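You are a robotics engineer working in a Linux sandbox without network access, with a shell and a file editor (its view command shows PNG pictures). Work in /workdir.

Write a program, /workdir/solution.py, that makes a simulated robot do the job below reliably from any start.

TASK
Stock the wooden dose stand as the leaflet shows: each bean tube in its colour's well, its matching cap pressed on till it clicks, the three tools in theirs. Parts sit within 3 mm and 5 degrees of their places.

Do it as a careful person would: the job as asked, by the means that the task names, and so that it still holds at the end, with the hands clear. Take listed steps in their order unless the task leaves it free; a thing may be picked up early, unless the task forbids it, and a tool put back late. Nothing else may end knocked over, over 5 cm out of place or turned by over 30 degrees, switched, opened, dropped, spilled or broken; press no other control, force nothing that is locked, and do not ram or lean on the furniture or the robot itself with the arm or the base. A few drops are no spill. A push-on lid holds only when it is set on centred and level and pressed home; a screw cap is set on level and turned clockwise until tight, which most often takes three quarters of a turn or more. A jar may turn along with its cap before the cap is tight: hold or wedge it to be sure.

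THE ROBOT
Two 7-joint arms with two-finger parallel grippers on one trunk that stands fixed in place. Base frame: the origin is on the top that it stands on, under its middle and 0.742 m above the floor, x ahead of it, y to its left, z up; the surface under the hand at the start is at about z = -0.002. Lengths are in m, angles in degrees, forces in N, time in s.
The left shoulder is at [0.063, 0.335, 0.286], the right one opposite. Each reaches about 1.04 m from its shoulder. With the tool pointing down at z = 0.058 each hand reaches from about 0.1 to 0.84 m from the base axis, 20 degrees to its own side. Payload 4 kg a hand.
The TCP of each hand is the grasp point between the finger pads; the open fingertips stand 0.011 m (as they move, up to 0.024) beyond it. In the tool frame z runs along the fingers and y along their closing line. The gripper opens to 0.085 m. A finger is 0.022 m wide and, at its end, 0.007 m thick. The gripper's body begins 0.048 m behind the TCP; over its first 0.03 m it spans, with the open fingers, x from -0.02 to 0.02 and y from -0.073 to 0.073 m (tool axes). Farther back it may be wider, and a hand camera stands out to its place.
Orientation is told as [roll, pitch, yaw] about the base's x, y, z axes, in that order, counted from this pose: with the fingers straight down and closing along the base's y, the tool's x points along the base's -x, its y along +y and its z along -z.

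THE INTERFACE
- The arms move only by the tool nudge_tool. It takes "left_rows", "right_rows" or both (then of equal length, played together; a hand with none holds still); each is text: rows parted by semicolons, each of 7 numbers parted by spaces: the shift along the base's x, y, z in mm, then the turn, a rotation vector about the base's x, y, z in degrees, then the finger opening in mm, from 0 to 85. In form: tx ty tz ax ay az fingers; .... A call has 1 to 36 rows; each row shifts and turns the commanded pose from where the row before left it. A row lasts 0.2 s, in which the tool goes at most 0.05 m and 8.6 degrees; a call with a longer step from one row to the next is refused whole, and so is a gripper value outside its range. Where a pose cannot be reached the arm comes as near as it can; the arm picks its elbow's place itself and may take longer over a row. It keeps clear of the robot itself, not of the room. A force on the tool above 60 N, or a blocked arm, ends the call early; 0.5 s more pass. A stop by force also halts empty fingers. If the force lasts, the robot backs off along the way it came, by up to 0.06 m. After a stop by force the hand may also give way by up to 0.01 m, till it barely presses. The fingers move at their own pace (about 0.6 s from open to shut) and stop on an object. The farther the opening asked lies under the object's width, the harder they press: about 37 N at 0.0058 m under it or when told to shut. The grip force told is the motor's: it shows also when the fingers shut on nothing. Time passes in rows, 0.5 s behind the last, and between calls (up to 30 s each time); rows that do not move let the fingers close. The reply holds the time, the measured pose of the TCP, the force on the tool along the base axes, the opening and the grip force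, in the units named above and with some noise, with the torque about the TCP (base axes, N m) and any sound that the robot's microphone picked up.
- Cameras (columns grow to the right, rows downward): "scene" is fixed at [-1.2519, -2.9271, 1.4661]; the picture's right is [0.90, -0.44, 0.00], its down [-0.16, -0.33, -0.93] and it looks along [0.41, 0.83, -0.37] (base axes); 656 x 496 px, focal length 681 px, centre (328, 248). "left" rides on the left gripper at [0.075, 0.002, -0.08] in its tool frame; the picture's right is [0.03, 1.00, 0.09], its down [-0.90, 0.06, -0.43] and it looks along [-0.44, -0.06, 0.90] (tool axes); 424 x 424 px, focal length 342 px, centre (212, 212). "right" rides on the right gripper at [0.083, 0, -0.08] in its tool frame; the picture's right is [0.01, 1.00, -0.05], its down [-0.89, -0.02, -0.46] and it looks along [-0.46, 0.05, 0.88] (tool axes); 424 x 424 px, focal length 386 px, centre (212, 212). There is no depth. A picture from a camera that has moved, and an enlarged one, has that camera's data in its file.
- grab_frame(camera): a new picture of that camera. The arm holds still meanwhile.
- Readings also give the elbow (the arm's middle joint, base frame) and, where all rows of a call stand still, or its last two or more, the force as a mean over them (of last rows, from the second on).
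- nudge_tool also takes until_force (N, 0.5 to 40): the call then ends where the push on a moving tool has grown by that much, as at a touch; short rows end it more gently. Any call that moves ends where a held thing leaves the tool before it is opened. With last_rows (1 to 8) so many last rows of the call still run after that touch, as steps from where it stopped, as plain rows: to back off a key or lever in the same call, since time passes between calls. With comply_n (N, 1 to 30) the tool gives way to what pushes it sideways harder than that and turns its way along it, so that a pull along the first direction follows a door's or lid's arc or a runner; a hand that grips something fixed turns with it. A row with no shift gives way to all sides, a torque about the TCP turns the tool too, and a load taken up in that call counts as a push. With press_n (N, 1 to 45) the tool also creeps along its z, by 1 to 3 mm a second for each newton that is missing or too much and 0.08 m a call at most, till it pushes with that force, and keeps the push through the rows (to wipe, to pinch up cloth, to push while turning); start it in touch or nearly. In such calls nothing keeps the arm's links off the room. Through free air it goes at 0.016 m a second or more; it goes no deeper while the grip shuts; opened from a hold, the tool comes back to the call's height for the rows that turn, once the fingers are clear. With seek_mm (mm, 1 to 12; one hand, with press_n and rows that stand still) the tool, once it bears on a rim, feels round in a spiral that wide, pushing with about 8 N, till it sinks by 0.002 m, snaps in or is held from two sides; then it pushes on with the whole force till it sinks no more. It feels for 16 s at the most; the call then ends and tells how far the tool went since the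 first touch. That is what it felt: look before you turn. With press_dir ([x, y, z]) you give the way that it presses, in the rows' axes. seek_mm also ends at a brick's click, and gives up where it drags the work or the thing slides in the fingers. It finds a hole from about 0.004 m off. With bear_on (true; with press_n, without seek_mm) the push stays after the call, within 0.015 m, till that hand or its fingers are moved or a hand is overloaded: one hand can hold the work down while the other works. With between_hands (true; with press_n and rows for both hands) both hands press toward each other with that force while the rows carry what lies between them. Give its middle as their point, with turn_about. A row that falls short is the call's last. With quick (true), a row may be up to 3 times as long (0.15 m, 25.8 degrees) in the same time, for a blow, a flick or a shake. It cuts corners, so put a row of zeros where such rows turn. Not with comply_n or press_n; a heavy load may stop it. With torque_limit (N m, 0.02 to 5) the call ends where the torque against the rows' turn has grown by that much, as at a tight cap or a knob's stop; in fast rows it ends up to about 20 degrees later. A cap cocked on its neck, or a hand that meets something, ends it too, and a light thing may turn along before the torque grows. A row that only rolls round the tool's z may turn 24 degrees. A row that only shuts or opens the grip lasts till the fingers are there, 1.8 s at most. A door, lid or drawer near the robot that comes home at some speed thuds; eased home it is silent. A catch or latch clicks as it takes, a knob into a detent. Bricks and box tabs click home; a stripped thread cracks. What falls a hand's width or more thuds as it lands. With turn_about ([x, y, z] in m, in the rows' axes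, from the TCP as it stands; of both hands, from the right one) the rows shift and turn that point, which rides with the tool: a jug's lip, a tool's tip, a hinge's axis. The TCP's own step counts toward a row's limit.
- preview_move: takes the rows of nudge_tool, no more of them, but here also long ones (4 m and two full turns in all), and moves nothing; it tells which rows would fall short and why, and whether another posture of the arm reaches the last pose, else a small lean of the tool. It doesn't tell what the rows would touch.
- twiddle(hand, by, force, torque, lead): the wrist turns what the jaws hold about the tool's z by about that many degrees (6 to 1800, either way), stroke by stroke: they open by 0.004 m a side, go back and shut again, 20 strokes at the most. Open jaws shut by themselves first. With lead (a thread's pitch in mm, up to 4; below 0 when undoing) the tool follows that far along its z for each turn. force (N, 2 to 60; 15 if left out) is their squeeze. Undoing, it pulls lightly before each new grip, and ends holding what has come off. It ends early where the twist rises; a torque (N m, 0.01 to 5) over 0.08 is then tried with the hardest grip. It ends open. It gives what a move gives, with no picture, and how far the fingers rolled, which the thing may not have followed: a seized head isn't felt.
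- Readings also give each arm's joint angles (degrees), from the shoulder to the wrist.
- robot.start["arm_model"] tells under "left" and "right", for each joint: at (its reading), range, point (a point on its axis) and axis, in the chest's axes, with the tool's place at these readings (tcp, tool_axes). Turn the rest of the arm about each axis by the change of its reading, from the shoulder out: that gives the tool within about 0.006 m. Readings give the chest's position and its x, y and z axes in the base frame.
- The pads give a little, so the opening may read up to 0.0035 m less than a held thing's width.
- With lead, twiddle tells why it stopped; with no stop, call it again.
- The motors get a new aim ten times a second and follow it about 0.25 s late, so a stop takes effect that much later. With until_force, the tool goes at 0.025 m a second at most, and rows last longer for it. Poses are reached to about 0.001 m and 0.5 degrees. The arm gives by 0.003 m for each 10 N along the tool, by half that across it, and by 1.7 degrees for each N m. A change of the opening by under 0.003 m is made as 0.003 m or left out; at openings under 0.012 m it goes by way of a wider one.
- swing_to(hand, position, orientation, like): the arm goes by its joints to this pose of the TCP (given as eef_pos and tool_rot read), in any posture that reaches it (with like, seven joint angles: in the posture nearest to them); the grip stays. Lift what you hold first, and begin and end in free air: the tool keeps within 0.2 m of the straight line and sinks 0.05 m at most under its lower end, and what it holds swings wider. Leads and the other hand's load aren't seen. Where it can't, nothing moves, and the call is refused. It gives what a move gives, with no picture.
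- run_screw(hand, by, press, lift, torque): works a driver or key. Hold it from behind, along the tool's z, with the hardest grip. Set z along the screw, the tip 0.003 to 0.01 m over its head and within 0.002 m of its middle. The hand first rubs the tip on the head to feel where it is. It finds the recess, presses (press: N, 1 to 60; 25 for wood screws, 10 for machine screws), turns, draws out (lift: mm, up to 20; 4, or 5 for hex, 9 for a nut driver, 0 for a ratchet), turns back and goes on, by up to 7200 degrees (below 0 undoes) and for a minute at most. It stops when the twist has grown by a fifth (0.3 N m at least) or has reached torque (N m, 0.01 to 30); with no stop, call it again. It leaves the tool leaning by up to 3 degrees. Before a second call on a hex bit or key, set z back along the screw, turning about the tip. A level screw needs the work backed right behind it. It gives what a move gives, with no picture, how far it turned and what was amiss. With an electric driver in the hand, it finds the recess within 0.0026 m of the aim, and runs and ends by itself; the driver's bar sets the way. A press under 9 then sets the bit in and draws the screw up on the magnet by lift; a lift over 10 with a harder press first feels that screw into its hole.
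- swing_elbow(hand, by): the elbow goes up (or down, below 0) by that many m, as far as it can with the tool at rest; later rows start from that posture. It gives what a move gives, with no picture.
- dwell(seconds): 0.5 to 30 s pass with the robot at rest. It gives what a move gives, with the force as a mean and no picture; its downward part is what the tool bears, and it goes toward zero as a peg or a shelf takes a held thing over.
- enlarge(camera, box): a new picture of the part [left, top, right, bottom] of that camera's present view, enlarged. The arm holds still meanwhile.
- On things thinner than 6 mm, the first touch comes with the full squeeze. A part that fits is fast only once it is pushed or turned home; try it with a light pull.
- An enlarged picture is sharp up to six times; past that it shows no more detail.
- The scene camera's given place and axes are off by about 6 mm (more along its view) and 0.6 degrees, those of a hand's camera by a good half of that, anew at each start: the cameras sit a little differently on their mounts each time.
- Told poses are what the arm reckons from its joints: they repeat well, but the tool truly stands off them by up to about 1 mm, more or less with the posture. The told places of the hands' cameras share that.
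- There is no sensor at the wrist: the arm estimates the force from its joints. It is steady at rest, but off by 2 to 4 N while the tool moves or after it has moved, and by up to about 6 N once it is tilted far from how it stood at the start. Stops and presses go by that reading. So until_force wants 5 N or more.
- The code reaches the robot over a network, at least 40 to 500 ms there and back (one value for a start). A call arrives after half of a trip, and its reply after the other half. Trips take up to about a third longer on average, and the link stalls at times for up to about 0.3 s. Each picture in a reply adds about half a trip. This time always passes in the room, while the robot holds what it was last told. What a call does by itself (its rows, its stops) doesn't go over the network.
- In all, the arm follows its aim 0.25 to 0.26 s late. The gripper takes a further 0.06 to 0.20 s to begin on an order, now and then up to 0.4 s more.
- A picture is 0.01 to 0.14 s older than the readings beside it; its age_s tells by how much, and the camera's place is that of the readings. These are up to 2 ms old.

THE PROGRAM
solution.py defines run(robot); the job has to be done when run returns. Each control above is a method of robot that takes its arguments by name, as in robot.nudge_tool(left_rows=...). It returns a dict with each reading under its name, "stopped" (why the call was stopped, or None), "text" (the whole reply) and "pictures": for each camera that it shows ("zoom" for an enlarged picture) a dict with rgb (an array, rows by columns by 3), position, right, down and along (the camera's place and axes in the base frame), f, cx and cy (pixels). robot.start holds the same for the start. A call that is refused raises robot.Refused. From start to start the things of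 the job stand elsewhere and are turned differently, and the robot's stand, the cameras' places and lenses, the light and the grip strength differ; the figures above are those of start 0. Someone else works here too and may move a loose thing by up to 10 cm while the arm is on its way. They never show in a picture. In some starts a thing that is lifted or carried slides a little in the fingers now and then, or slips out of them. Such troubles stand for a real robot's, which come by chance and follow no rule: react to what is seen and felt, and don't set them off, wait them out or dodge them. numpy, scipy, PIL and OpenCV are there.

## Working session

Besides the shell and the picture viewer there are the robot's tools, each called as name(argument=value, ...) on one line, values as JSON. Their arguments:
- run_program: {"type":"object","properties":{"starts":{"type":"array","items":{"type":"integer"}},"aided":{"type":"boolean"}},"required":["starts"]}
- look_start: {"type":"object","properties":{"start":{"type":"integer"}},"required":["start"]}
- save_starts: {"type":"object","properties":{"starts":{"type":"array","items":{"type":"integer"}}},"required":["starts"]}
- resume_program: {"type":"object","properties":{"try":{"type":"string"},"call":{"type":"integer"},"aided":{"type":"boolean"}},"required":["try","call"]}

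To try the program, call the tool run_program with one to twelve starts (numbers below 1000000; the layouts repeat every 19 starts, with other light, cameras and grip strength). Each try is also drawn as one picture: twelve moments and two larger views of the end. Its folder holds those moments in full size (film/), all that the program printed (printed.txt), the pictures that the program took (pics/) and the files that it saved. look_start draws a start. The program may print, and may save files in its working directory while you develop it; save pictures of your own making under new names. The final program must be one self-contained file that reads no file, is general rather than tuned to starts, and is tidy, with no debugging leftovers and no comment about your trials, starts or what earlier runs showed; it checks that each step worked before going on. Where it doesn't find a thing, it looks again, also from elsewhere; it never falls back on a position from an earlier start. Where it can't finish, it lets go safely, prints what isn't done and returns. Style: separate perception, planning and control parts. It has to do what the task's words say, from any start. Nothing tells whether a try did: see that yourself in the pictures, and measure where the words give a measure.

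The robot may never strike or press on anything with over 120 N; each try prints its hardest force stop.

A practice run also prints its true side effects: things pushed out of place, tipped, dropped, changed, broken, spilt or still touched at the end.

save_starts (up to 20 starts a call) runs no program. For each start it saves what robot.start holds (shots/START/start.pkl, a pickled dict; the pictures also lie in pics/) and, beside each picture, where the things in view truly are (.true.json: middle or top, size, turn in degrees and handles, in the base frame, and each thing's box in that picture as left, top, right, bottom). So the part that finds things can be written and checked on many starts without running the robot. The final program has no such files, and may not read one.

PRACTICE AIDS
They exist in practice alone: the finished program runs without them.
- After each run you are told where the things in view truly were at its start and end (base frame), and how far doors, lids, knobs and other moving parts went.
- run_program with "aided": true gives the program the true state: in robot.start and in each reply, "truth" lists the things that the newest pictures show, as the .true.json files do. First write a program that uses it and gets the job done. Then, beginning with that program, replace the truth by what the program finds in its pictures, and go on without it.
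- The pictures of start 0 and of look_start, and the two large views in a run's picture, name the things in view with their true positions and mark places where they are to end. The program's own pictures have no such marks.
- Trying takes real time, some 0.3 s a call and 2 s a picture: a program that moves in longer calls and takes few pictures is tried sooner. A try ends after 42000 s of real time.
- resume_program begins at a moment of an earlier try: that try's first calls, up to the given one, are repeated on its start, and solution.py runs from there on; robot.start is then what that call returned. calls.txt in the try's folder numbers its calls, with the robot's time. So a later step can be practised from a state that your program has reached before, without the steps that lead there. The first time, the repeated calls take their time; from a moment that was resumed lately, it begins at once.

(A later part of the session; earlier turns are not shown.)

```bash
cd /workdir && cat src/25_scene.py src/24_clutter.py
```

```text
RESTING = np.array([4 * MM, 4 * MM, 0.3 * MM, 0.2 * DEG, 0.2 * DEG, 6 * DEG])
LEANING = np.array([4 * MM, 4 * MM, 4 * MM, 6 * DEG, 6 * DEG, 6 * DEG])
NUDGED, MOVED = 0.014, 0.11
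FAINT, LIKELY, CLEAR = 0.4, 0.51, 0.72


class Scene:
    """What is known of the room, of the table and of the things on it."""

    def __init__(self, views, stand, posts):
        self.stand = stand
        self.posts = posts
        self.palette = Palette(views, stand)
        edges = EdgeMap(views, stand.table_height)
        self.corner = find_corner(edges)
        leaflet = find_leaflet(views, edges, stand)
        self.leaflets = [leaflet, *find_next_leaflet(views, leaflet)]
        self.holder = []
        self.clutter = []
        self.parts = {}
        self.held = None
        self.doubtful = set()
        self.last_places = {}
        self.refuted = {step: [] for step in STEPS}

    @property
    def floor(self):
        return self.stand.table_height

    @property
    def supports(self):
        return [self.stand.block, *self.holder]

    @property
    def screens(self):
        return [*self.leaflets, *self.posts]

    @property
    def walls(self):
        return [Block(self.corner, low, high) for low, high in WALLS]

    def rods(self, *but):
        return [part.rod for step, part in self.parts.items() if step not in but]

    def solids(self, *but):
        return [*self.supports, *self.screens, *self.rods(*but)]

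    def obstacles(self, *but):
        return [*self.solids(*but), *self.walls, *self.clutter]

    def is_seated(self, step):
        part, seat = self.parts[step], self.stand.seat(*step)
        return norm(part.middle - seat.middle) < 3 * MM and angle_between(part.axis, UP) < 5 * DEG

    def survey(self, views):
        """Takes stock of the whole table."""
        self.holder = find_holder(views, self.stand)
        self.update(views)
        self.clutter = [find_clutter(views, self.palette, self.solids(), self.corner)]

    def update(self, views):
        """Checks the stand and the loose parts in the views, and looks for the missing parts."""
        self.locate_stand(views)
        for step, part in list(self.parts.items()):
            if not self.is_seated(step) and sum(view.shows(part.middle) for view in views) >= 3:
                self.follow(step, views)
        for step in sorted(STEPS, key=lambda step: (step[0] is FUNNEL, step[1] >= WHITE)):
            if step not in self.parts and step != self.held:
                self.spot(step, views)

    def spot(self, step, views):
        """Takes note of the best match for a missing part, if there is any."""
        score, part = self.find(step, views, CLEAR, self.refuted[step])
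        if score >= FAINT:
            self.parts[step] = part
            if score < CLEAR or angle_between(part.axis, UP) > 5 * DEG:
                self.doubtful.add(step)

    def examine(self, step, views):
        """Finds out how a part lies, in close views of where it is thought to be. If they do not
        show it, it is missing, and a later match at that place will count for less."""
        self.doubtful.discard(step)
        if len(views) < 2:
            return True
        part = self.parts.pop(step)
        matches = [self.judge(guess, views, LEANING, 0.15, []) for guess in (part, part.flipped)]
        score, match = max(self.find(step, views, np.inf, []), *matches, key=lambda found: found[0])
        if score < LIKELY:
            self.last_places[step] = part.middle
            self.refuted[step].append(part)
            return False
        if norm(match.middle - part.middle) > 0.05:
            self.doubtful.add(step)
        self.parts[step] = right_way_round(match, views, part.axis) if part.shape is CAP else match
        self.clutter = [cloud.without(match.rod) for cloud in self.clutter]
        return True

    def bases(self, part):
        """The points that a part may rest on, and those that it may stand on besides."""
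        table = level_grid(WORK_AREA, 3 * MM, self.floor).reshape(-1, 3)
        level = [table[clearance(table[:, None], 0, self.supports) > 2 * MM]]
        sunk = [[self.stand.seat(part.shape, well).foot for well in range(len(WELLS))]]
        for block in self.supports:
            level.append(table[block.distance(table) < MM] * (1, 1, 0) + block.pose[2, 3] * UP)
        if self.holder and part.shape is not CAP:
            sunk.append(level[-1] - HOLDER_DEPTH * part.scale * UP)
        return np.vstack(level), np.vstack(sunk)

    def attitudes(self, part):
        """Upright, upside down, lying and leaning: the places that a part's first cue may have,
        its axes, its freedom in a fit, and the doubt in such a match."""
        shape, (level, sunk), slope = part.shape, self.bases(part), lying_slope(part.shape)
        lying = shape.profile[0, 2] * np.cos(slope) + shape.cue_height * np.sin(slope)
        sideways = turned(np.arange(0, 360, 9) * DEG, np.pi / 2 - slope)[:, :, 2]
        for bases, height, axes, doubt in ((np.vstack([level, sunk]), shape.cue_height, [UP], 0.0),
                                           (level, shape.height - shape.cue_height, [-UP], 0.04),
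                                           (level, lying, sideways, 0.04)):
            yield bases + height * part.scale * UP, np.array(axes), RESTING, doubt
        space = lattice(*(np.arange(*span, 6 * MM) for span in (*WORK_AREA, (0.012, 0.13))))
        spiral = turned(np.arange(400) * 137.5 * DEG, np.arccos(np.linspace(1, -1, 400)))
        yield space + self.floor * UP, spiral[:, :, 2], LEANING, 0.1

    def find(self, step, views, enough, refuted):
        """The score and the pose of the best match for a part, or of one that is good enough."""
        part = self.stand.seat(*step)
        solids = [*self.solids((TUBE, part.well)), *self.walls]
        best = (0.0, part)
        for places, axes, freedom, doubt in self.attitudes(part):
            places = hinted(views, part, self.palette, places)
            places = places[clearance(places[:, None], 0, solids) > 0.3 * part.radius]
            places = places[:100000 // len(axes)]
            feet = places[:, None] - part.shape.cue_height * part.scale * axes
            guesses = replace(part, foot=feet.reshape(-1, 3), axis=np.tile(axes, (len(places), 1)))
            for count, share in ((40, 0.5), (10, 0.25)):
                guesses = scattered(self.sift(guesses, views, refuted, count), share * freedom, 80)
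            guesses = self.sift(guesses, views, refuted, 3)
            for index in range(len(guesses.foot)):
                score, match = self.judge(guesses[index], views, freedom, doubt, refuted)
                if score > best[0]:
                    best = (score, match)
            if best[0] >= enough:
                break
        return best

    def sift(self, guesses, views, refuted, count):
        """The best few of a stack of guesses."""
        scores = score_guesses(views, guesses, self.palette, self.supports, self.screens)
        best = np.argsort(-scores)[:40 * count]
        return leaders(guesses[best], scores[best] - self.objections(guesses[best], refuted), count)

    def judge(self, guess, views, freedom, doubt, refuted):
        score, part = self.fitted(guess, views, freedom)
        return score - doubt - self.objections(part[None], refuted)[0], part

    def objections(self, guesses, refuted):
        """What speaks against each of a stack of guesses: that it floats, that it cuts into other
        things without standing in a hole, or that the part was not there at a closer look."""
        points = skin(guesses)
        sunk = clearance(points[..., None, :], 0, self.supports)
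        sunk = np.maximum(sunk, np.minimum(self.stand.bore_room(points), 0)).min(axis=-1)
        gaps = np.minimum(np.where(guesses.axis[:, 2] > 0.997, np.maximum(sunk, 0), sunk),
                          clearance(points, 0, [*self.screens, *self.rods(*self.doubtful)]))
        gaps = np.minimum(gaps, points[..., 2].min(axis=1) - self.floor)
        return (0.4 * ramp(np.abs(gaps), 3.5 * MM, 9 * MM)
                + sum(0.2 * (norm(guesses.middle - part.middle) < 0.015) for part in refuted))

    def fitted(self, guess, views, freedom):
        """The score and the pose of a guess once it is fitted to the views."""
        solids = self.solids(guess.step)
        part = fit_part(guess, [view for view in views if view.shows(guess.middle)], freedom, solids)
        return score_guesses(views, part[None], self.palette, solids)[0], part

    def follow(self, step, views):
        """Measures a part anew; False if it is not seen about where it was, and so is in doubt."""
        part = self.parts[step]
        shifts = level_grid(((-9 * MM, 9 * MM),) * 2, 1.5 * MM, 0.0).reshape(-1, 3)
        guesses = replace(part, foot=part.foot + shifts, axis=np.tile(part.axis, (len(shifts), 1)))
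        scores = score_guesses(views, guesses, self.palette, self.supports, self.screens)
        guess = guesses[np.argmax(scores - (norm(shifts) / 0.02) ** 2)]
        score, match = self.fitted(guess, views, RESTING)
        if score < FAINT or match.distance_to(part) > 4.5 * MM:
            self.doubtful.add(step)
            return False
        self.parts[step] = match
        return True

    def locate_stand(self, views):
        """Looks for the stand near its last place and then farther off; False if it is not seen."""
        views = [view for view in views if view.shows(self.stand.wells).sum() >= 5][-4:]
        return len(views) >= 2 and any(self.follow_stand(views, span) for span in (NUDGED, MOVED))

    def follow_stand(self, views, span, solids=()):
        """Measures the stand anew, with the parts in it; False if it is not within the span."""
        seated = [step for step in self.parts if self.is_seated(step)]

        def hiding(stand):
            return [*solids, *self.rods(*seated), *(stand.seat(*step).rod for step in seated)]

        stand = match_stand(self.stand, views, hiding(self.stand), span)
        stand = fit_stand(stand, views, hiding(stand))
        if not self.palette.confirms(stand, views, hiding(stand)):
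            return False
        for step in seated:
            self.parts[step] = self.parts[step].moved(stand.pose @ np.linalg.inv(self.stand.pose))
        self.stand = stand
        return True


def find_clutter(views, palette, known, corner):
    """The other things on the table: the space above it through which no view sees it bare."""
    step = 0.01
    cells = level_grid(((0.0, 0.8), (-0.7, 0.6)), step, corner[2, 3] + 0.015)[:, :, None]
    cells = cells + np.arange(0, 0.28, step)[:, None] * UP
    taken = (transform(np.linalg.inv(corner), cells)[..., :2] < -0.04).all(axis=-1)
    votes = np.zeros(taken.shape)
    for view in views:
        pixels, shown = view.project(cells[taken]), view.shows(cells[taken])
        explained = cv2.dilate(view.silhouette(known), np.ones((11, 11)))
        votes[taken] += shown & (sample(explained, pixels) < 0.5)
        taken[taken] = ~shown | (sample(palette.busy(view), pixels) > 0.5)
    taken = ndimage.binary_opening(taken & (votes >= 2), np.ones((3, 3, 1)))
    return Cloud(cells[np.logical_and.accumulate(taken, axis=2)], step / 2)
```

```bash
cd /workdir && cat src/23_parts.py
```

```text
EDGE_TRUST = {"beans": 0.3, "glass": 0.7, "crease": 0.25}
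VIEW_ANGLES = np.linspace(2, 178, 45) * DEG


def filled(shape, points, materials, skin=0.0):
    """Whether each point, in the part's frame, lies inside one of these materials."""
    heights, radii = points[..., 2], norm(points[..., :2])

    def inside(chosen, inset):
        return np.any([within(heights, bottom + inset / 9, top - inset / 9) & (material in chosen)
                       & (radii < np.interp(heights, (bottom, top), ends) - inset)
                       for material, (bottom, top, *ends) in zip(shape.materials, shape.profile)], 0)

    return inside(materials, skin) & ~inside(["hollow"], -skin)


def spread_evenly(weights, count):
    """The indices of so many items, drawn at equal steps of their summed weight."""
    summed = np.cumsum(weights)
    return np.searchsorted(summed, (np.arange(count) + 0.5) / count * summed[-1])


def outline(shape, eye, count):
    """Points and tangents of the edges that an eye in the xz plane of the part's frame sees."""
    points, tangents, trust = [], [], []
    for material, (bottom, top, lower, upper) in zip(shape.materials, shape.profile):
        for height, radius in ((bottom, lower), (top, upper)):
            around = heading(np.arange(0, 2 * np.pi, MM / radius))
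            points.extend(height * UP + radius * around)
            tangents.extend(np.cross(UP, around))
            crease = shape is FUNNEL and 0 < height < shape.height
            trust += [EDGE_TRUST.get("crease" if crease else material, 1.0)] * len(around)
        slope = (upper - lower) / (top - bottom)
        cosine = (lower + slope * (eye[2] - bottom)) / eye[0]
        for side in (-1, 1) if abs(cosine) < 1 and material != "hollow" else ():
            out = heading(side * np.arccos(cosine))
            line = np.linspace(bottom * UP + lower * out, top * UP + upper * out,
                               int((top - bottom) / MM))
            points.extend(line)
            tangents.extend([unit(UP + slope * out)] * len(line))
        trust += [EDGE_TRUST.get(material, 1.0)] * (len(points) - len(trust))
    points, tangents = np.array(points), np.array(tangents)
    toward = unit(eye - points)
    sight = points + np.r_[0.5:45:0.9, 45:100:8][:, None, None] * MM * toward
    seen = ~filled(shape, sight, shape.cues, MM / 4).any(axis=0)
    chosen = spread_evenly(seen * norm(np.cross(tangents, toward)) * trust, count)
    return points[chosen], tangents[chosen]


def patches(shape, eye, count):
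    """For each telling material: points on it that the eye sees, and how much of it shows."""
    middle = shape.height / 2 * UP
    along, side = unit(middle - eye), np.array([0.0, 1.0, 0.0])
    plane = middle + lattice(np.arange(-60, 61, 2), np.arange(-26, 27, 2)) * MM @ [
        np.cross(along, side), side]
    rays = plane + np.arange(-60, 61, 2)[:, None, None] * MM * unit(plane - eye)
    spots, shares = [], []
    for cue in shape.cues:
        opaque = shape.cues if cue == "beans" else shape.materials
        struck = rays[filled(shape, rays, opaque).argmax(axis=0), np.arange(len(plane))]
        inset = ndimage.distance_transform_edt(filled(shape, struck, [cue]).reshape(61, 27)).ravel()
        spots.append(struck[spread_evenly(np.minimum(inset, 2) ** 2, count)])
        shares.append(ramp(inset.sum(), 0, 80))
    return spots, shares


@lru_cache(maxsize=None)
def templates(shape, near):
    """The outline and the patches for each of the view angles."""
    eyes = shape.height / 2 * UP + (0.17 if near else 0.5) * turned(0, VIEW_ANGLES)[:, :, 2]
    rows = [(*outline(shape, eye, 48), *patches(shape, eye, 10)) for eye in eyes]
    return [np.array(column) for column in zip(*rows)]


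def facing(part, eye):
    """The part's frame, turned about its axis so that x points toward the eye."""
    side = unit(np.cross(part.axis, eye - part.foot))
    return frame(np.stack([np.cross(side, part.axis), side, part.axis], axis=-1), part.foot)


def hue_and_saturation(rgb):
    red, green, blue = np.moveaxis(rgb, -1, 0)
    return (np.arctan2(np.sqrt(3) * (green - blue), 2 * red - green - blue),
            (largest(rgb) + largest(-rgb)) / (largest(rgb) + 12))


class Palette:
    """The colours of the wells' rings in this light."""

    def __init__(self, views, stand):
        rings = np.nanmedian(overlay(views, stand.rings), axis=1)
        self.balance = rings[WHITE].mean() / rings[WHITE]
        self.hues, _ = hue_and_saturation(rings[:WHITE] * self.balance)
        # The table and the beans are brownish, so warm hues have to be stronger to count.
        self.palest = np.where(np.cos(self.hues - 25 * DEG) > 0.5, 0.27, 0.125)

    def confirms(self, stand, views, solids):
        """Whether the views show the edges and the colours of the rings where they should be."""
        edges, colours = [0.0] * 5, [1.0] * 3
        for view in views:
            edges.extend(view.edge_support(*stand_outline(stand, view, solids)))
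            for well, ring in enumerate(stand.rings):
                seen = view.shows(ring) & in_sight(ring, view.eye, solids)
                colours.extend(self.likeness(view, view.project(ring), "plastic", well)[seen])
        return np.mean(edges) > 0.48 and np.mean(colours) > 0.5

    def busy(self, view):
        """One where a picture shows anything but the bare table: edges, colour or darkness."""
        _, saturation = hue_and_saturation(view.smooth * self.balance)
        slope = np.hypot(*norm(np.array(view.gradients)))
        marked = ((slope > 0.06) | (saturation > 0.33) | (view.shade < 0.4)).astype(np.float32)
        return cv2.erode(cv2.dilate(marked, np.ones((15, 15))), np.ones((13, 13)))

    def likeness(self, view, pixels, material, well):
        """From 0 to 1: how much each pixel looks like this material of the part for a well."""
        hue, saturation = hue_and_saturation(sample(view.smooth, pixels) * self.balance)
        shade, plain = sample(view.shade, pixels), ramp(saturation, 0.45, 0.28)
        if material == "metal":
            return plain
        if material == "black":
            return plain * ramp(shade, 0.75, 0.45)
        if material == "beans":
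            return ramp(saturation, 0.6, 0.4) * ramp(shade, 0.92, 0.62)
        if material == "wood":
            return (ramp(np.abs(hue - 33 * DEG), 30 * DEG, 15 * DEG) * ramp(saturation, 0.1, 0.22)
                    * ramp(saturation, 0.65, 0.5) * ramp(shade, 0.18, 0.3))
        if well == WHITE:
            return plain * (ramp(shade, 0.28, 0.48) if material == "label" else ramp(shade, 0.42, 0.62))
        off = np.abs(wrap(hue[..., None] - self.hues))
        lead = np.delete(off, well, axis=-1).min(axis=-1) - off[..., well]
        return (ramp(lead, -6 * DEG, 6 * DEG) * ramp(off[..., well], 35 * DEG, 20 * DEG)
                * ramp(saturation / self.palest[well], 1, 1.75))


def evidence(view, guesses, palette, solids):
    """For a stack of guesses: the support of the edges and of each cue, and the weight of each."""
    toward = view.eye - guesses.middle
    near = np.median(norm(toward)) < 0.28
    index = np.abs(angle_between(guesses.axis, toward)[:, None] - VIEW_ANGLES).argmin(axis=1)
    edges, tangents, spots, shares = (column[index] for column in templates(guesses.shape, near))
    poses = facing(guesses, view.eye)
    points = [transform(poses, local * guesses.scale) for local in (edges, *spots.swapaxes(0, 1))]
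    reach, steps = (1, 24) if len(index) == 1 else (1 + near, 1)
    values = [view.edge_support(points[0], tangents @ poses[:, :3, :3].swapaxes(1, 2), reach)]
    values += [palette.likeness(view, view.project(spot), cue, guesses.well)
               for spot, cue in zip(points[1:], guesses.shape.cues)]
    if guesses.shape is CAP and guesses.well != WHITE:
        around = view.project(1.5 * points[0][:, ::4] - 0.5 * guesses.middle[:, None])
        spill = palette.likeness(view, around, "plastic", guesses.well).mean(axis=1, keepdims=True)
        values[1] *= ramp(spill, 0.9, 0.55)
    weights = [view.shows(group) & in_sight(group, view.eye, solids, steps) for group in points]
    shares = np.column_stack([np.ones(len(index)), shares]).T
    return (shares * [(value * weight).mean(axis=1) for value, weight in zip(values, weights)],
            shares * [weight.mean(axis=1) for weight in weights])


def score_guesses(views, guesses, palette, solids, screens=()):
    """How well the views bear out each of a stack of guesses; about 1 for a clear part. It may
    be sunk into the solids and hidden behind the screens."""
    levels = np.array([[CUE_LEVELS[cue]] for cue in guesses.shape.cues])
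    support, weight = totals = np.zeros((2, 1 + len(levels), len(guesses.foot)))
    for view in views:
        hopeful = support[0] > 0.3 * (weight[0] - 1.4)
        shown = np.flatnonzero(hopeful & view.shows(guesses.middle))
        for first in range(0, len(shown), 2000):
            batch = shown[first:first + 2000]
            batch = batch[in_sight(guesses[batch].middle, view.eye, screens, 8)]
            if len(batch):
                totals[:, :, batch] += evidence(view, guesses[batch], palette, solids)
    edges = support[0] / (np.maximum(weight[0], 0.55 * min(len(views), 3)) + 0.1)
    cues = (support[1:] / levels + 0.04) / (weight[1:] + 0.05)
    agreement = np.interp(cues, (0.25, 0.9, 2), (0, 0.97, 1.15)).prod(axis=0)
    return edges * agreement / guesses.shape.clear_score


def hinted(views, part, palette, points):
    """The points near which most views show the part's first cue, the likeliest first."""
    total, count = np.zeros((2, len(points)))
    for view in views:
        pixels = np.moveaxis(np.mgrid[:view.rgb.shape[0]:2, :view.rgb.shape[1]:2][::-1], 0, -1)
        cue = palette.likeness(view, pixels, part.shape.cues[0], part.well)
        size = 1 + 2 * int(part.radius / 2 * view.focal / max(view.eye[2] - 0.04, 0.1))
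        hint = blur(ndimage.maximum_filter(cue, size), size / 4) * palette.busy(view)[::2, ::2]
        shown = np.flatnonzero(total > 0.5 * count - 1.3)
        shown = shown[view.shows(points[shown])]
        total[shown] += sample(hint, view.project(points[shown]) / 2)
        count[shown] += 1
    share = total / (count + 0.2)
    return points[np.argsort(-share)[:np.sum(share > 0.4)]]


def leaders(guesses, scores, count):
    """The best of a stack of guesses, without those that lie close to a better one."""
    order, chosen = np.argsort(-scores), []
    while len(order) and len(chosen) < count and scores[order[0]] > 0.5 * scores.max():
        chosen.append(order[0])
        order = order[guesses[order].distance_to(guesses[order[0]]) > 6 * MM]
    return guesses[np.array(chosen, int)]


def scattered(guesses, spread, count):
    """So many copies of each guess, shifted and turned at random along and about the base's axes."""
    guesses = guesses[np.repeat(np.arange(len(guesses.foot)), count)]
    noise = np.random.default_rng(0).normal(0, spread, (len(guesses.foot), 6))
    axes = unit(guesses.axis + np.cross(noise[:, 3:], guesses.axis))
    turned_guesses = replace(guesses, axis=axes)
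    return replace(turned_guesses, foot=guesses.foot + guesses.middle - turned_guesses.middle + noise[:, :3])


def skin(guesses):
    """Points all over each of a stack of guesses."""
    shape = guesses.shape
    points = [height * UP + shape.radius_at(height) * circle(UP, 8)
              for height in np.linspace(0, shape.height, 5 if shape.is_slender else 2)]
    poses = facing(guesses, guesses.foot + UP + (MM, 0, 0))
    return transform(poses, np.vstack([*points, shape.height * UP]) * guesses.scale)


def right_way_round(cap, views, former_axis):
    """The cap, turned over if the face that was taken for its top is hollow: darker than its rim.
    Where the views leave it open, its former axis holds."""
    rings = np.multiply.outer(CAP_BORE + np.array([-2, 1.2]) * MM, cap.scale * circle(cap.axis, 36))
    votes = -0.03 * dot(cap.axis, former_axis)
    for view in views:
        side = dot(unit(view.eye - cap.middle), cap.axis)
        inner, rim = np.log(largest(view.colours(rings + (cap.top if side > 0 else cap.foot))) + 10)
        votes += side * (abs(side) > 0.3) * (min(np.quantile(rim - inner, 0.75), 0.3) - 0.14)
    return cap.flipped if votes > 0 else cap


def lying_slope(shape):
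    """How far the axis rises from foot to top when a part lies on its side."""
    return max(np.arctan2(shape.profile[:, 3] - shape.profile[0, 2], shape.profile[:, 1]).max(), 0)


def part_edges(part, view, window, solids):
    """Measures a part's outline in one view."""
    pose = facing(part, view.eye)
    points, tangents = outline(part.shape, (view.eye - part.foot) @ pose[:3, :3] / part.scale, 240)
    points, tangents = transform(pose, points * part.scale), tangents @ pose[:3, :3].T
    across, offsets, weights = view.edge_offsets(points, tangents, window)
    return points, across, offsets, weights * in_sight(points, view.eye, solids)


def fit_part(part, views, spread, solids):
    """Shifts and turns a part, about as far as the spread along and about the base's axes allows,
    till its outline lies on the edges in the views."""
    taken = np.zeros(6)
    for window in np.geomspace(4 * MM, MM, 5):
        pivot, rows = part.grip, [np.zeros((0, 8))]
        for view in views:
            points, across, offsets, weights = part_edges(part, view, window, solids)
            rows.append(np.column_stack([across, np.cross(points - pivot, across), offsets, weights]))
        rows = np.vstack(rows)
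        step = robust_step(rows[:, :6], rows[:, 6], rows[:, 7], window / 3, spread, taken)
        taken += step
        part = part.moved(pivoted(Rotation.from_rotvec(step[3:]).as_matrix(), pivot, step[:3]))
    return part


def follow_load(part, view, stand, yaw, felt):
    """A held part after it may have slid between the pads, judged by the edges that run round it
    and are not those of the stand behind it. Its height may have been felt."""
    pose, axes = facing(part, view.eye), turned(yaw)
    points, tangents = outline(part.shape, (view.eye - part.foot) @ pose[:3, :3] / part.scale, 200)
    rims = tangents[:, 2] == 0
    weights = 1.0 + (points[rims, 2] == 0)
    points = (transform(pose, points[rims] * part.scale) - part.grip) @ axes
    tangents = tangents[rims] @ pose[:3, :3].T
    if part.shape.is_slender:
        weights *= (tangents @ axes[:, 1]) ** 2
    free = np.ones_like(view.open)
    for well in view.project(well_outline(stand)[0]).reshape(len(WELLS), -1, 2):
        cv2.polylines(free, [np.round(well).astype(np.int32)], True, 0.3, 7)
    span = np.arange(-7.5, 7.6, 0.75) * MM
    shifts = lattice(span, [0.0], [0.0] if felt else span)
    best = (-np.inf, part)
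    for angle in np.arange(-9, 9.1, 0.75) * DEG:
        turn = turned(0, angle)
        places = part.grip + (points @ turn.T + shifts[:, None]) @ axes.T
        support = view.edge_support(places, tangents) * sample(free, view.project(places))
        slip = np.hypot(norm(shifts) / 0.025, angle / (30 * DEG))
        scores = support @ weights / weights.sum() - slip ** 2 - np.minimum(slip, 0.08)
        if scores.max() > best[0]:
            motion = pivoted(axes @ turn @ axes.T, part.grip, axes @ shifts[scores.argmax()])
            best = (scores.max(), part.moved(motion))
    return best[1]
```

```bash
cd /workdir && cat src/15_kit.py && cat dev/wrap.py
```

```text
# ==================================================================================================
# The kit, at its nominal size; the true size is measured on the stand
# ==================================================================================================

# The materials that parts are known by, the most telling first, and how much of each shows clearly.
CUE_LEVELS = {"label": 0.5, "plastic": 0.85, "black": 0.9, "beans": 0.85, "wood": 0.5, "metal": 0.95}


@dataclass(frozen=True)
class Shape:
    """A kind of round part."""
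    name: str
    sections: tuple       # each: material, bottom, top, lower radius, upper radius, in mm
    grip_height: float    # where it is pinched
    grip_depth: float     # how far the fingertips reach past that point
    seat_height: float    # where its foot ends up, from the stand's top
    seat_depth: float     # how far it slides into its seat
    clear_score: float    # what it scores in pictures that show it well

    @cached_property
    def profile(self):
        return np.array([section[1:] for section in self.sections]) * MM

    @cached_property
    def materials(self):
        return [section[0] for section in self.sections]

    @cached_property
    def cues(self):
        return [material for material in CUE_LEVELS if material in self.materials]

    @cached_property
    def cue_height(self):
        return self.profile[self.materials.index(self.cues[0]), :2].mean()

    @cached_property
    def height(self):
        return self.profile[:, 1].max()

    @cached_property
    def radius(self):
        return self.profile[:, 2:].max()

    @cached_property
    def slip_room(self):
        """How far it can slide down between the pads before it drops."""
        return self.height - self.grip_height + self.grip_depth

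    @cached_property
    def is_slender(self):
        return self.height > 4 * self.radius

    def radius_at(self, height):
        return max(np.interp(height, row[:2], row[2:], 0, 0) for row in self.profile)


TUBE = Shape("tube", (("glass", 0, 46.7, 13.2, 13.3), ("beans", 4, 46.7, 10.7, 10.7),
                      ("label", 46.7, 72.1, 13.5, 13.5), ("beans", 72.1, 90.5, 10.8, 10.8),
                      ("glass", 72.1, 100.4, 13.4, 13.0)), 0.083, 0.014, -0.028, 0.028, 0.64)
CAP = Shape("cap", (("plastic", 0, 16.1, 16.7, 15.8),), 0.009, 0.007, 0.062, 0.0095, 0.78)
MISTER = Shape("mister", (("metal", 0, 56.7, 8.55, 8.55), ("metal", 56.7, 67.3, 7.25, 7.2),
                          ("black", 67.3, 79.8, 5.6, 5.35)), 0.051, 0.005, -0.0265, 0.0265, 0.5)
BRUSH = Shape("brush", (("wood", 0, 68.7, 6.1, 6.1), ("metal", 68.7, 80.1, 6.5, 6.3),
                        ("black", 80.1, 105.2, 6.0, 8.2)), 0.075, 0.012, -0.0265, 0.0265, 0.54)
FUNNEL = Shape("funnel", (("metal", 0, 20.7, 11.05, 11.05), ("metal", 20.7, 35.7, 11.05, 23.8),
                          ("metal", 35.7, 47.5, 23.8, 23.8), ("hollow", 0, 20.7, 9.3, 9.3),
                          ("hollow", 20.7, 36.6, 9.3, 22.1), ("hollow", 36.6, 47.5, 22.1, 22.1)),
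               0.042, 0.007, -0.017, 0.017, 0.7)
CAP_BORE = 0.0135

COLOURS = ("red", "orange", "yellow", "green", "blue", "purple", "white")
WHITE = COLOURS.index("white")

# The leaflet's steps, as shape and well: each row's tubes and then their caps, at last the tools.
STEPS = ([(shape, well) for row in (range(5), (5, 6)) for shape in (TUBE, CAP) for well in row]
         + [(FUNNEL, 9), (BRUSH, 8), (MISTER, 7)])

STAND_HEIGHT = 0.0412
STAND_CORNERS = np.array([[-0.07345, -0.14315, -STAND_HEIGHT], [0.0601, 0.14315, 0.0]])
WELLS = lattice([0.03155, -0.03155], 0.0545 * np.arange(2, -3, -1), [0.0])
WELL_RADII = np.array([14.0] * 7 + [9.05, 6.6, 11.45]) * MM
RING_RADIUS = 0.0206


@dataclass
class Stand:
    """The dose stand: the middle of its top, with x toward the back row."""
    pose: np.ndarray
    scale: float = 1.0

    @property
    def wells(self):
        return transform(self.pose, WELLS * self.scale)

    @property
    def rings(self):
        """Points on the coloured ring round each tube's well."""
        return self.wells[:len(COLOURS), None] + 0.85 * RING_RADIUS * self.scale * circle(UP, 18)

    @property
    def table_height(self):
        return self.pose[2, 3] - STAND_HEIGHT * self.scale

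    @property
    def block(self):
        return Block(self.pose, *STAND_CORNERS * self.scale)

    def bore_room(self, points):
        """How far inside the bore of a well each point is, as seen from above."""
        return (WELL_RADII * self.scale - norm(points[..., None, :2] - self.wells[:, :2])).max(axis=-1)

    def seat(self, shape, well):
        """The part as it is to stand in the end."""
        foot = self.wells[well] + shape.seat_height * self.scale * UP
        return Part(shape, self.scale, foot, UP, well)


@dataclass(eq=False)
class Part:
    """A part where it was last seen: the middle of its foot, and its axis from foot to top."""
    shape: Shape
    scale: float
    foot: np.ndarray
    axis: np.ndarray
    well: int

    def __getitem__(self, index):
        return replace(self, foot=self.foot[index], axis=self.axis[index])

    def at(self, height):
        """The point on the axis at this nominal height."""
        return self.foot + height * self.scale * self.axis

    @property
    def step(self):
        return self.shape, self.well

    @property
    def grip(self):
        return self.at(self.shape.grip_height)

    @property
    def middle(self):
        return self.at(self.shape.height / 2)

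    @property
    def top(self):
        return self.at(self.shape.height)

    @property
    def radius(self):
        return self.shape.radius * self.scale

    @property
    def rod(self):
        return Rod(self.foot, self.top, self.radius)

    @property
    def on_end(self):
        return abs(self.axis[2]) > np.cos(7 * DEG)

    @property
    def flipped(self):
        """The part the other way round, with its first cue in the same place."""
        return replace(self, foot=self.at(2 * self.shape.cue_height), axis=-self.axis)

    def moved(self, pose):
        return replace(self, foot=pose[:3, :3] @ self.foot + pose[:3, 3],
                       axis=pose[:3, :3] @ self.axis)

    def distance_to(self, other):
        return np.maximum(norm(self.foot - other.foot), norm(self.top - other.top))




# ---------------------------------------------------------------- dev wrapper
import sys,pickle,time,os,traceback,resource
DEV=dict(drop=0.0,offset=0.0,steps=None,seed=0)
NAMES={TUBE:'bean tube',CAP:'tube cap',MISTER:'bean mister',BRUSH:'grinder brush',FUNNEL:'dosing funnel'}
def plain(o):
    if isinstance(o,Shape): return ('@shape',o.name)
    if isinstance(o,Cloud): return ('@cloud',o.tree.data.astype('f4'),o.radius)
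    if isinstance(o,(Part,Stand,Rod,Block,Palette,Scene,Contact)): return ('@obj',type(o).__name__,plain(vars(o)))
    if isinstance(o,dict): return {plain(k):plain(v) for k,v in o.items()}
    if isinstance(o,(list,tuple,set)): return type(o)(plain(v) for v in o)
    return o
_run=run
def run(robot):
    real=sys.stdout; sys.stdout=open('log.txt','w',buffering=1); np.set_printoptions(suppress=True,linewidth=200,precision=3)
    G=dict(depth=0,n=0,truth=[],tag=[],crew=None,calls=0,drops=0); rec=open('rec.pkl','wb'); T0=time.time(); rng=np.random.default_rng(DEV['seed']+int(1e4*robot.start['left_eef_pos'][0]))
    pickle.dump({k:robot.start[k] for k in ('arm_model','chest position')},rec)
    def say(*a): print('  '*G['depth']+' '.join(str(x) for x in a))
    def desc(p): return f'{p.shape.name}{p.well}@{p.middle.round(3)} ax{p.axis.round(2)}'
    def err(p):
        c=[t for t in G['truth'] if t['name']==NAMES[p.shape]]
        if not c: return ''
        t=min(c,key=lambda t:norm(np.array(t['centre'])-p.middle)); return f"true-seen {((np.array(t['centre'])-p.middle)/MM).round(1)} tilt {t['tilt']}"
    def show(x):
        if isinstance(x,Part): return desc(x)
        if isinstance(x,Contact): return f'{G["crew"].active.name} {np.round(np.array(yaw_and_tilt(x.pose))/DEG)} m{x.merit:.2f} o{x.opening:.3f}'+('' if x.stroke is None else f' stroke {x.stroke}')
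        if isinstance(x,tuple) and len(x)==2 and isinstance(x[0],Shape): return f'{x[0].name}{x[1]}'
        if isinstance(x,list) and x and isinstance(x[0],View): return f'v{x[0].n}-{x[-1].n}'
        if isinstance(x,(bool,np.bool_)): return str(x)
        return ''
    def trace(cls,name,before=True):
        f=getattr(cls,name)
        def g(self,*a,**k):
            if before: say(name,*filter(None,map(show,a)),'t=%.0f/%.0f'%(G['crew'].link.readings['time_s'],time.time()-T0))
            G['depth']+=1; G['tag'].append(name)
            try: r=f(self,*a,**k)
            finally: G['depth']-=1; G['tag'].pop()
            if not before or r is False: say(name,'->',show(r))
            return r
        setattr(cls,name,g)
    def patch(cls,name):
        def deco(g):
            f=getattr(cls,name); setattr(cls,name,lambda self,*a,**k:g(f,self,*a,**k))
        return deco
    @patch(Crew,'__init__')
    def _(f,self,r): f(self,r); G['crew']=self
    @patch(Link,'call')
    def _(f,self,c,**k):
        r=f(self,c,**k); G['calls']+=1
        if c=='enlarge': G['truth']=r.get('truth',[]); G['pic']=r['pictures']['zoom']
        elif 'heard' in r['text'] or 'seek_mm' in k or r['stopped'] and 'as was asked' not in r['stopped']:
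            say('TEXT',[l[:250] for l in r['text'].split('\n') if not l.startswith(('left','right','chest','time_s'))],'F',r[G['crew'].active.name+'_contact_force'])
        return r
    @patch(Arm,'look')
    def _(f,self):
        if time.time()-T0>DEV.get('limit',3000): raise KeyboardInterrupt('dev limit')
        v=f(self); v.n=G['n']; G['n']+=1; p=dict(G['pic']); p['rgb']=cv2.imencode('.png',p['rgb'])[1]
        pickle.dump(dict(n=v.n,pic=p,hand=self.name,mount=self.mount,err=self.camera_error,width=self.width,pose=self.pose,truth=G['truth'],tag='/'.join(G['tag']),step=plain(G.get('step')),scene=plain(G['crew'].scene),load=plain(self.load)),rec); rec.flush()
        return v
    @patch(Scene,'fitted')
    def _(f,self,*a,**k): r=f(self,*a,**k); G['score']=r[0]; return r
    @patch(Scene,'follow')
    def _(f,self,step,views):
        p=self.parts[step]; r=f(self,step,views); q=self.parts.get(step,p)
        if len(views)==1 or not r: say('follow',show(step),show(views),r,'%.2f'%G['score'],'moved',((q.middle-p.middle)/MM).round(1),err(q),'' if q.axis[2]>0.99 else q.axis)
        return r
    @patch(Scene,'find')
    def _(f,self,step,views,*a):
        t=time.time(); s,p=f(self,step,views,*a)
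        G['fs']=s
        if 'quiet' in G['tag']: pass
        elif 'explore' not in G['tag'] or s<0.8 or p.axis[2]<0.99: say('find',show(views),'%.2f'%s,desc(p),err(p),'%.0fs'%(time.time()-t))
        return s,p
    @patch(Scene,'examine')
    def _(f,self,step,views):
        G['tag'].append('quiet'); r=f(self,step,views); G['tag'].pop(); p=self.parts.get(step)
        say('examine',show(step),show(views),r,'%.2f'%G.get('fs',0),*((desc(p),err(p)) if p else ())); return r
    @patch(Job,'sight')
    def _(f,self,arm,on_rim):
        load=arm.load; f(self,arm,on_rim); r=arm.load; q=r.moved(arm.pose); A=turned(yaw_and_tilt(arm.pose)[0]); d=(q.foot-load.moved(arm.pose).foot)@A/MM
        say('sight v%d'%(G['n']-1),'' if norm(d)<0.1 else f'{"SLID" if norm(d)>1.4 else "adj"} {d.round(1)} {angle_between(r.axis,load.axis)/DEG:.1f}deg',err(q),'foot-seat',((q.foot-self.scene.stand.seat(*r.step).foot)@A/MM).round(1))
    @patch(Scene,'follow_stand')
    def _(f,self,views,*a,**k):
        w=self.stand.wells; r=f(self,views,*a,**k); d=norm(self.stand.wells-w).max()/MM
        if not r or d>1.2: say('stand',show(views),r,'moved %.1f'%d)
        return r
    @patch(Arm,'seek')
    def _(f,self):
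        p=self.pose; f(self); say('SEEK went',((self.pose[:3,3]-p[:3,3])@p[:3,:3]/MM).round(1))
    @patch(Arm,'feel')
    def _(f,self,goal,*a):
        if G['tag'][-1]=='insert' and DEV['offset'] and not a:
            o=DEV['offset']*rng.uniform(0.3,1)*heading(rng.uniform(0,7)); say('OFFSET',(o@goal[:3,:3]/MM).round(1)); self.slide(shifted(self.aim,o)); goal=shifted(goal,o)
        r=f(self,goal,*a)
        if r or not a: say('feel',r,'off',((self.pose[:3,3]-goal[:3,3])/MM).round(1))
        return r
    @patch(Arm,'travel')
    def _(f,self,corners):
        if self.load and G['drop'] and G['tag'][-2]=='insert':
            G['drop']=False; G['drops']+=1; P=self.reach.sweep(corners,0.6); k=rng.integers(1,len(P)+1); a=max(k-6,0)
            if a: self.follow(P[:a])
            rows=[r.split() for r in self.rows(P[a:k]).split(';')]
            for r in rows[-3:]: r[-1]='%.1f'%(self.width/MM+14)
            self.link.call('nudge_tool',**{self.name+'_rows':';'.join(' '.join(r) for r in rows)}); self.aim=self.pose
            say('DEVDROP',desc(self.load.moved(self.pose))); self.load=None; self.opening=self.width; raise Setback('dev drop')
        f(self,corners); d=norm(self.read('elbow')-self.reach.elbow(self.pose))
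        if d>0.026: say('drift %.3f'%d)
    LEG=open('legs.pkl','wb')
    @patch(Arm,'follow')
    def _(f,self,poses,**k):
        q=self.read('joint angles'); r=f(self,poses,**k)
        if len(poses) and norm(self.read('elbow')-self.reach.elbow(self.pose))>0.028: pickle.dump((self.name,q,np.array(poses),self.read('joint angles'),self.read('elbow'),'/'.join(G['tag'])),LEG); LEG.flush()
        return r
    @patch(Arm,'raise_elbow')
    def _(f,self):
        d=norm(self.read('elbow')-self.reach.elbow(self.pose)); f(self); e=norm(self.read('elbow')-self.reach.elbow(self.pose)); G['swings']=G.get('swings',0)+1
        if d>0.04 or e>0.02: say('swing %.3f %.3f'%(d,e),self.read('joint angles').round())
    @patch(Job,'complete')
    def _(f,self,step):
        G['step']=step; G['drop']=rng.random()<DEV['drop']
        if DEV['steps'] and STEPS.index(step) not in DEV['steps']: self.done.add(step); return True
        for k in range(DEV.get('repeat',0)*(step[0] is not CAP)):
            if f(self,step):
                try:
                    self.fetch(step)
                    if k%2==0: self.deliver(False)
                except Setback as e: say('dev',e)
                G['drop']=rng.random()<DEV['drop']
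        return f(self,step)
    for n in ('complete','search','fetch','drag','make_room','insert','lay_over','press_home'): trace(Job,n)
    trace(Crew,'explore'); trace(Crew,'tour'); trace(Crew,'approach',False)
    try: _run(robot)
    except BaseException: traceback.print_exc(file=sys.stdout)
    say('END calls',G['calls'],'swings',G.get('swings'),'pics',G['n'],'cpu %.0f'%time.process_time(),'real %.0f'%(time.time()-T0),'MB',resource.getrusage(0).ru_maxrss//1024)
    sys.stdout=real
```

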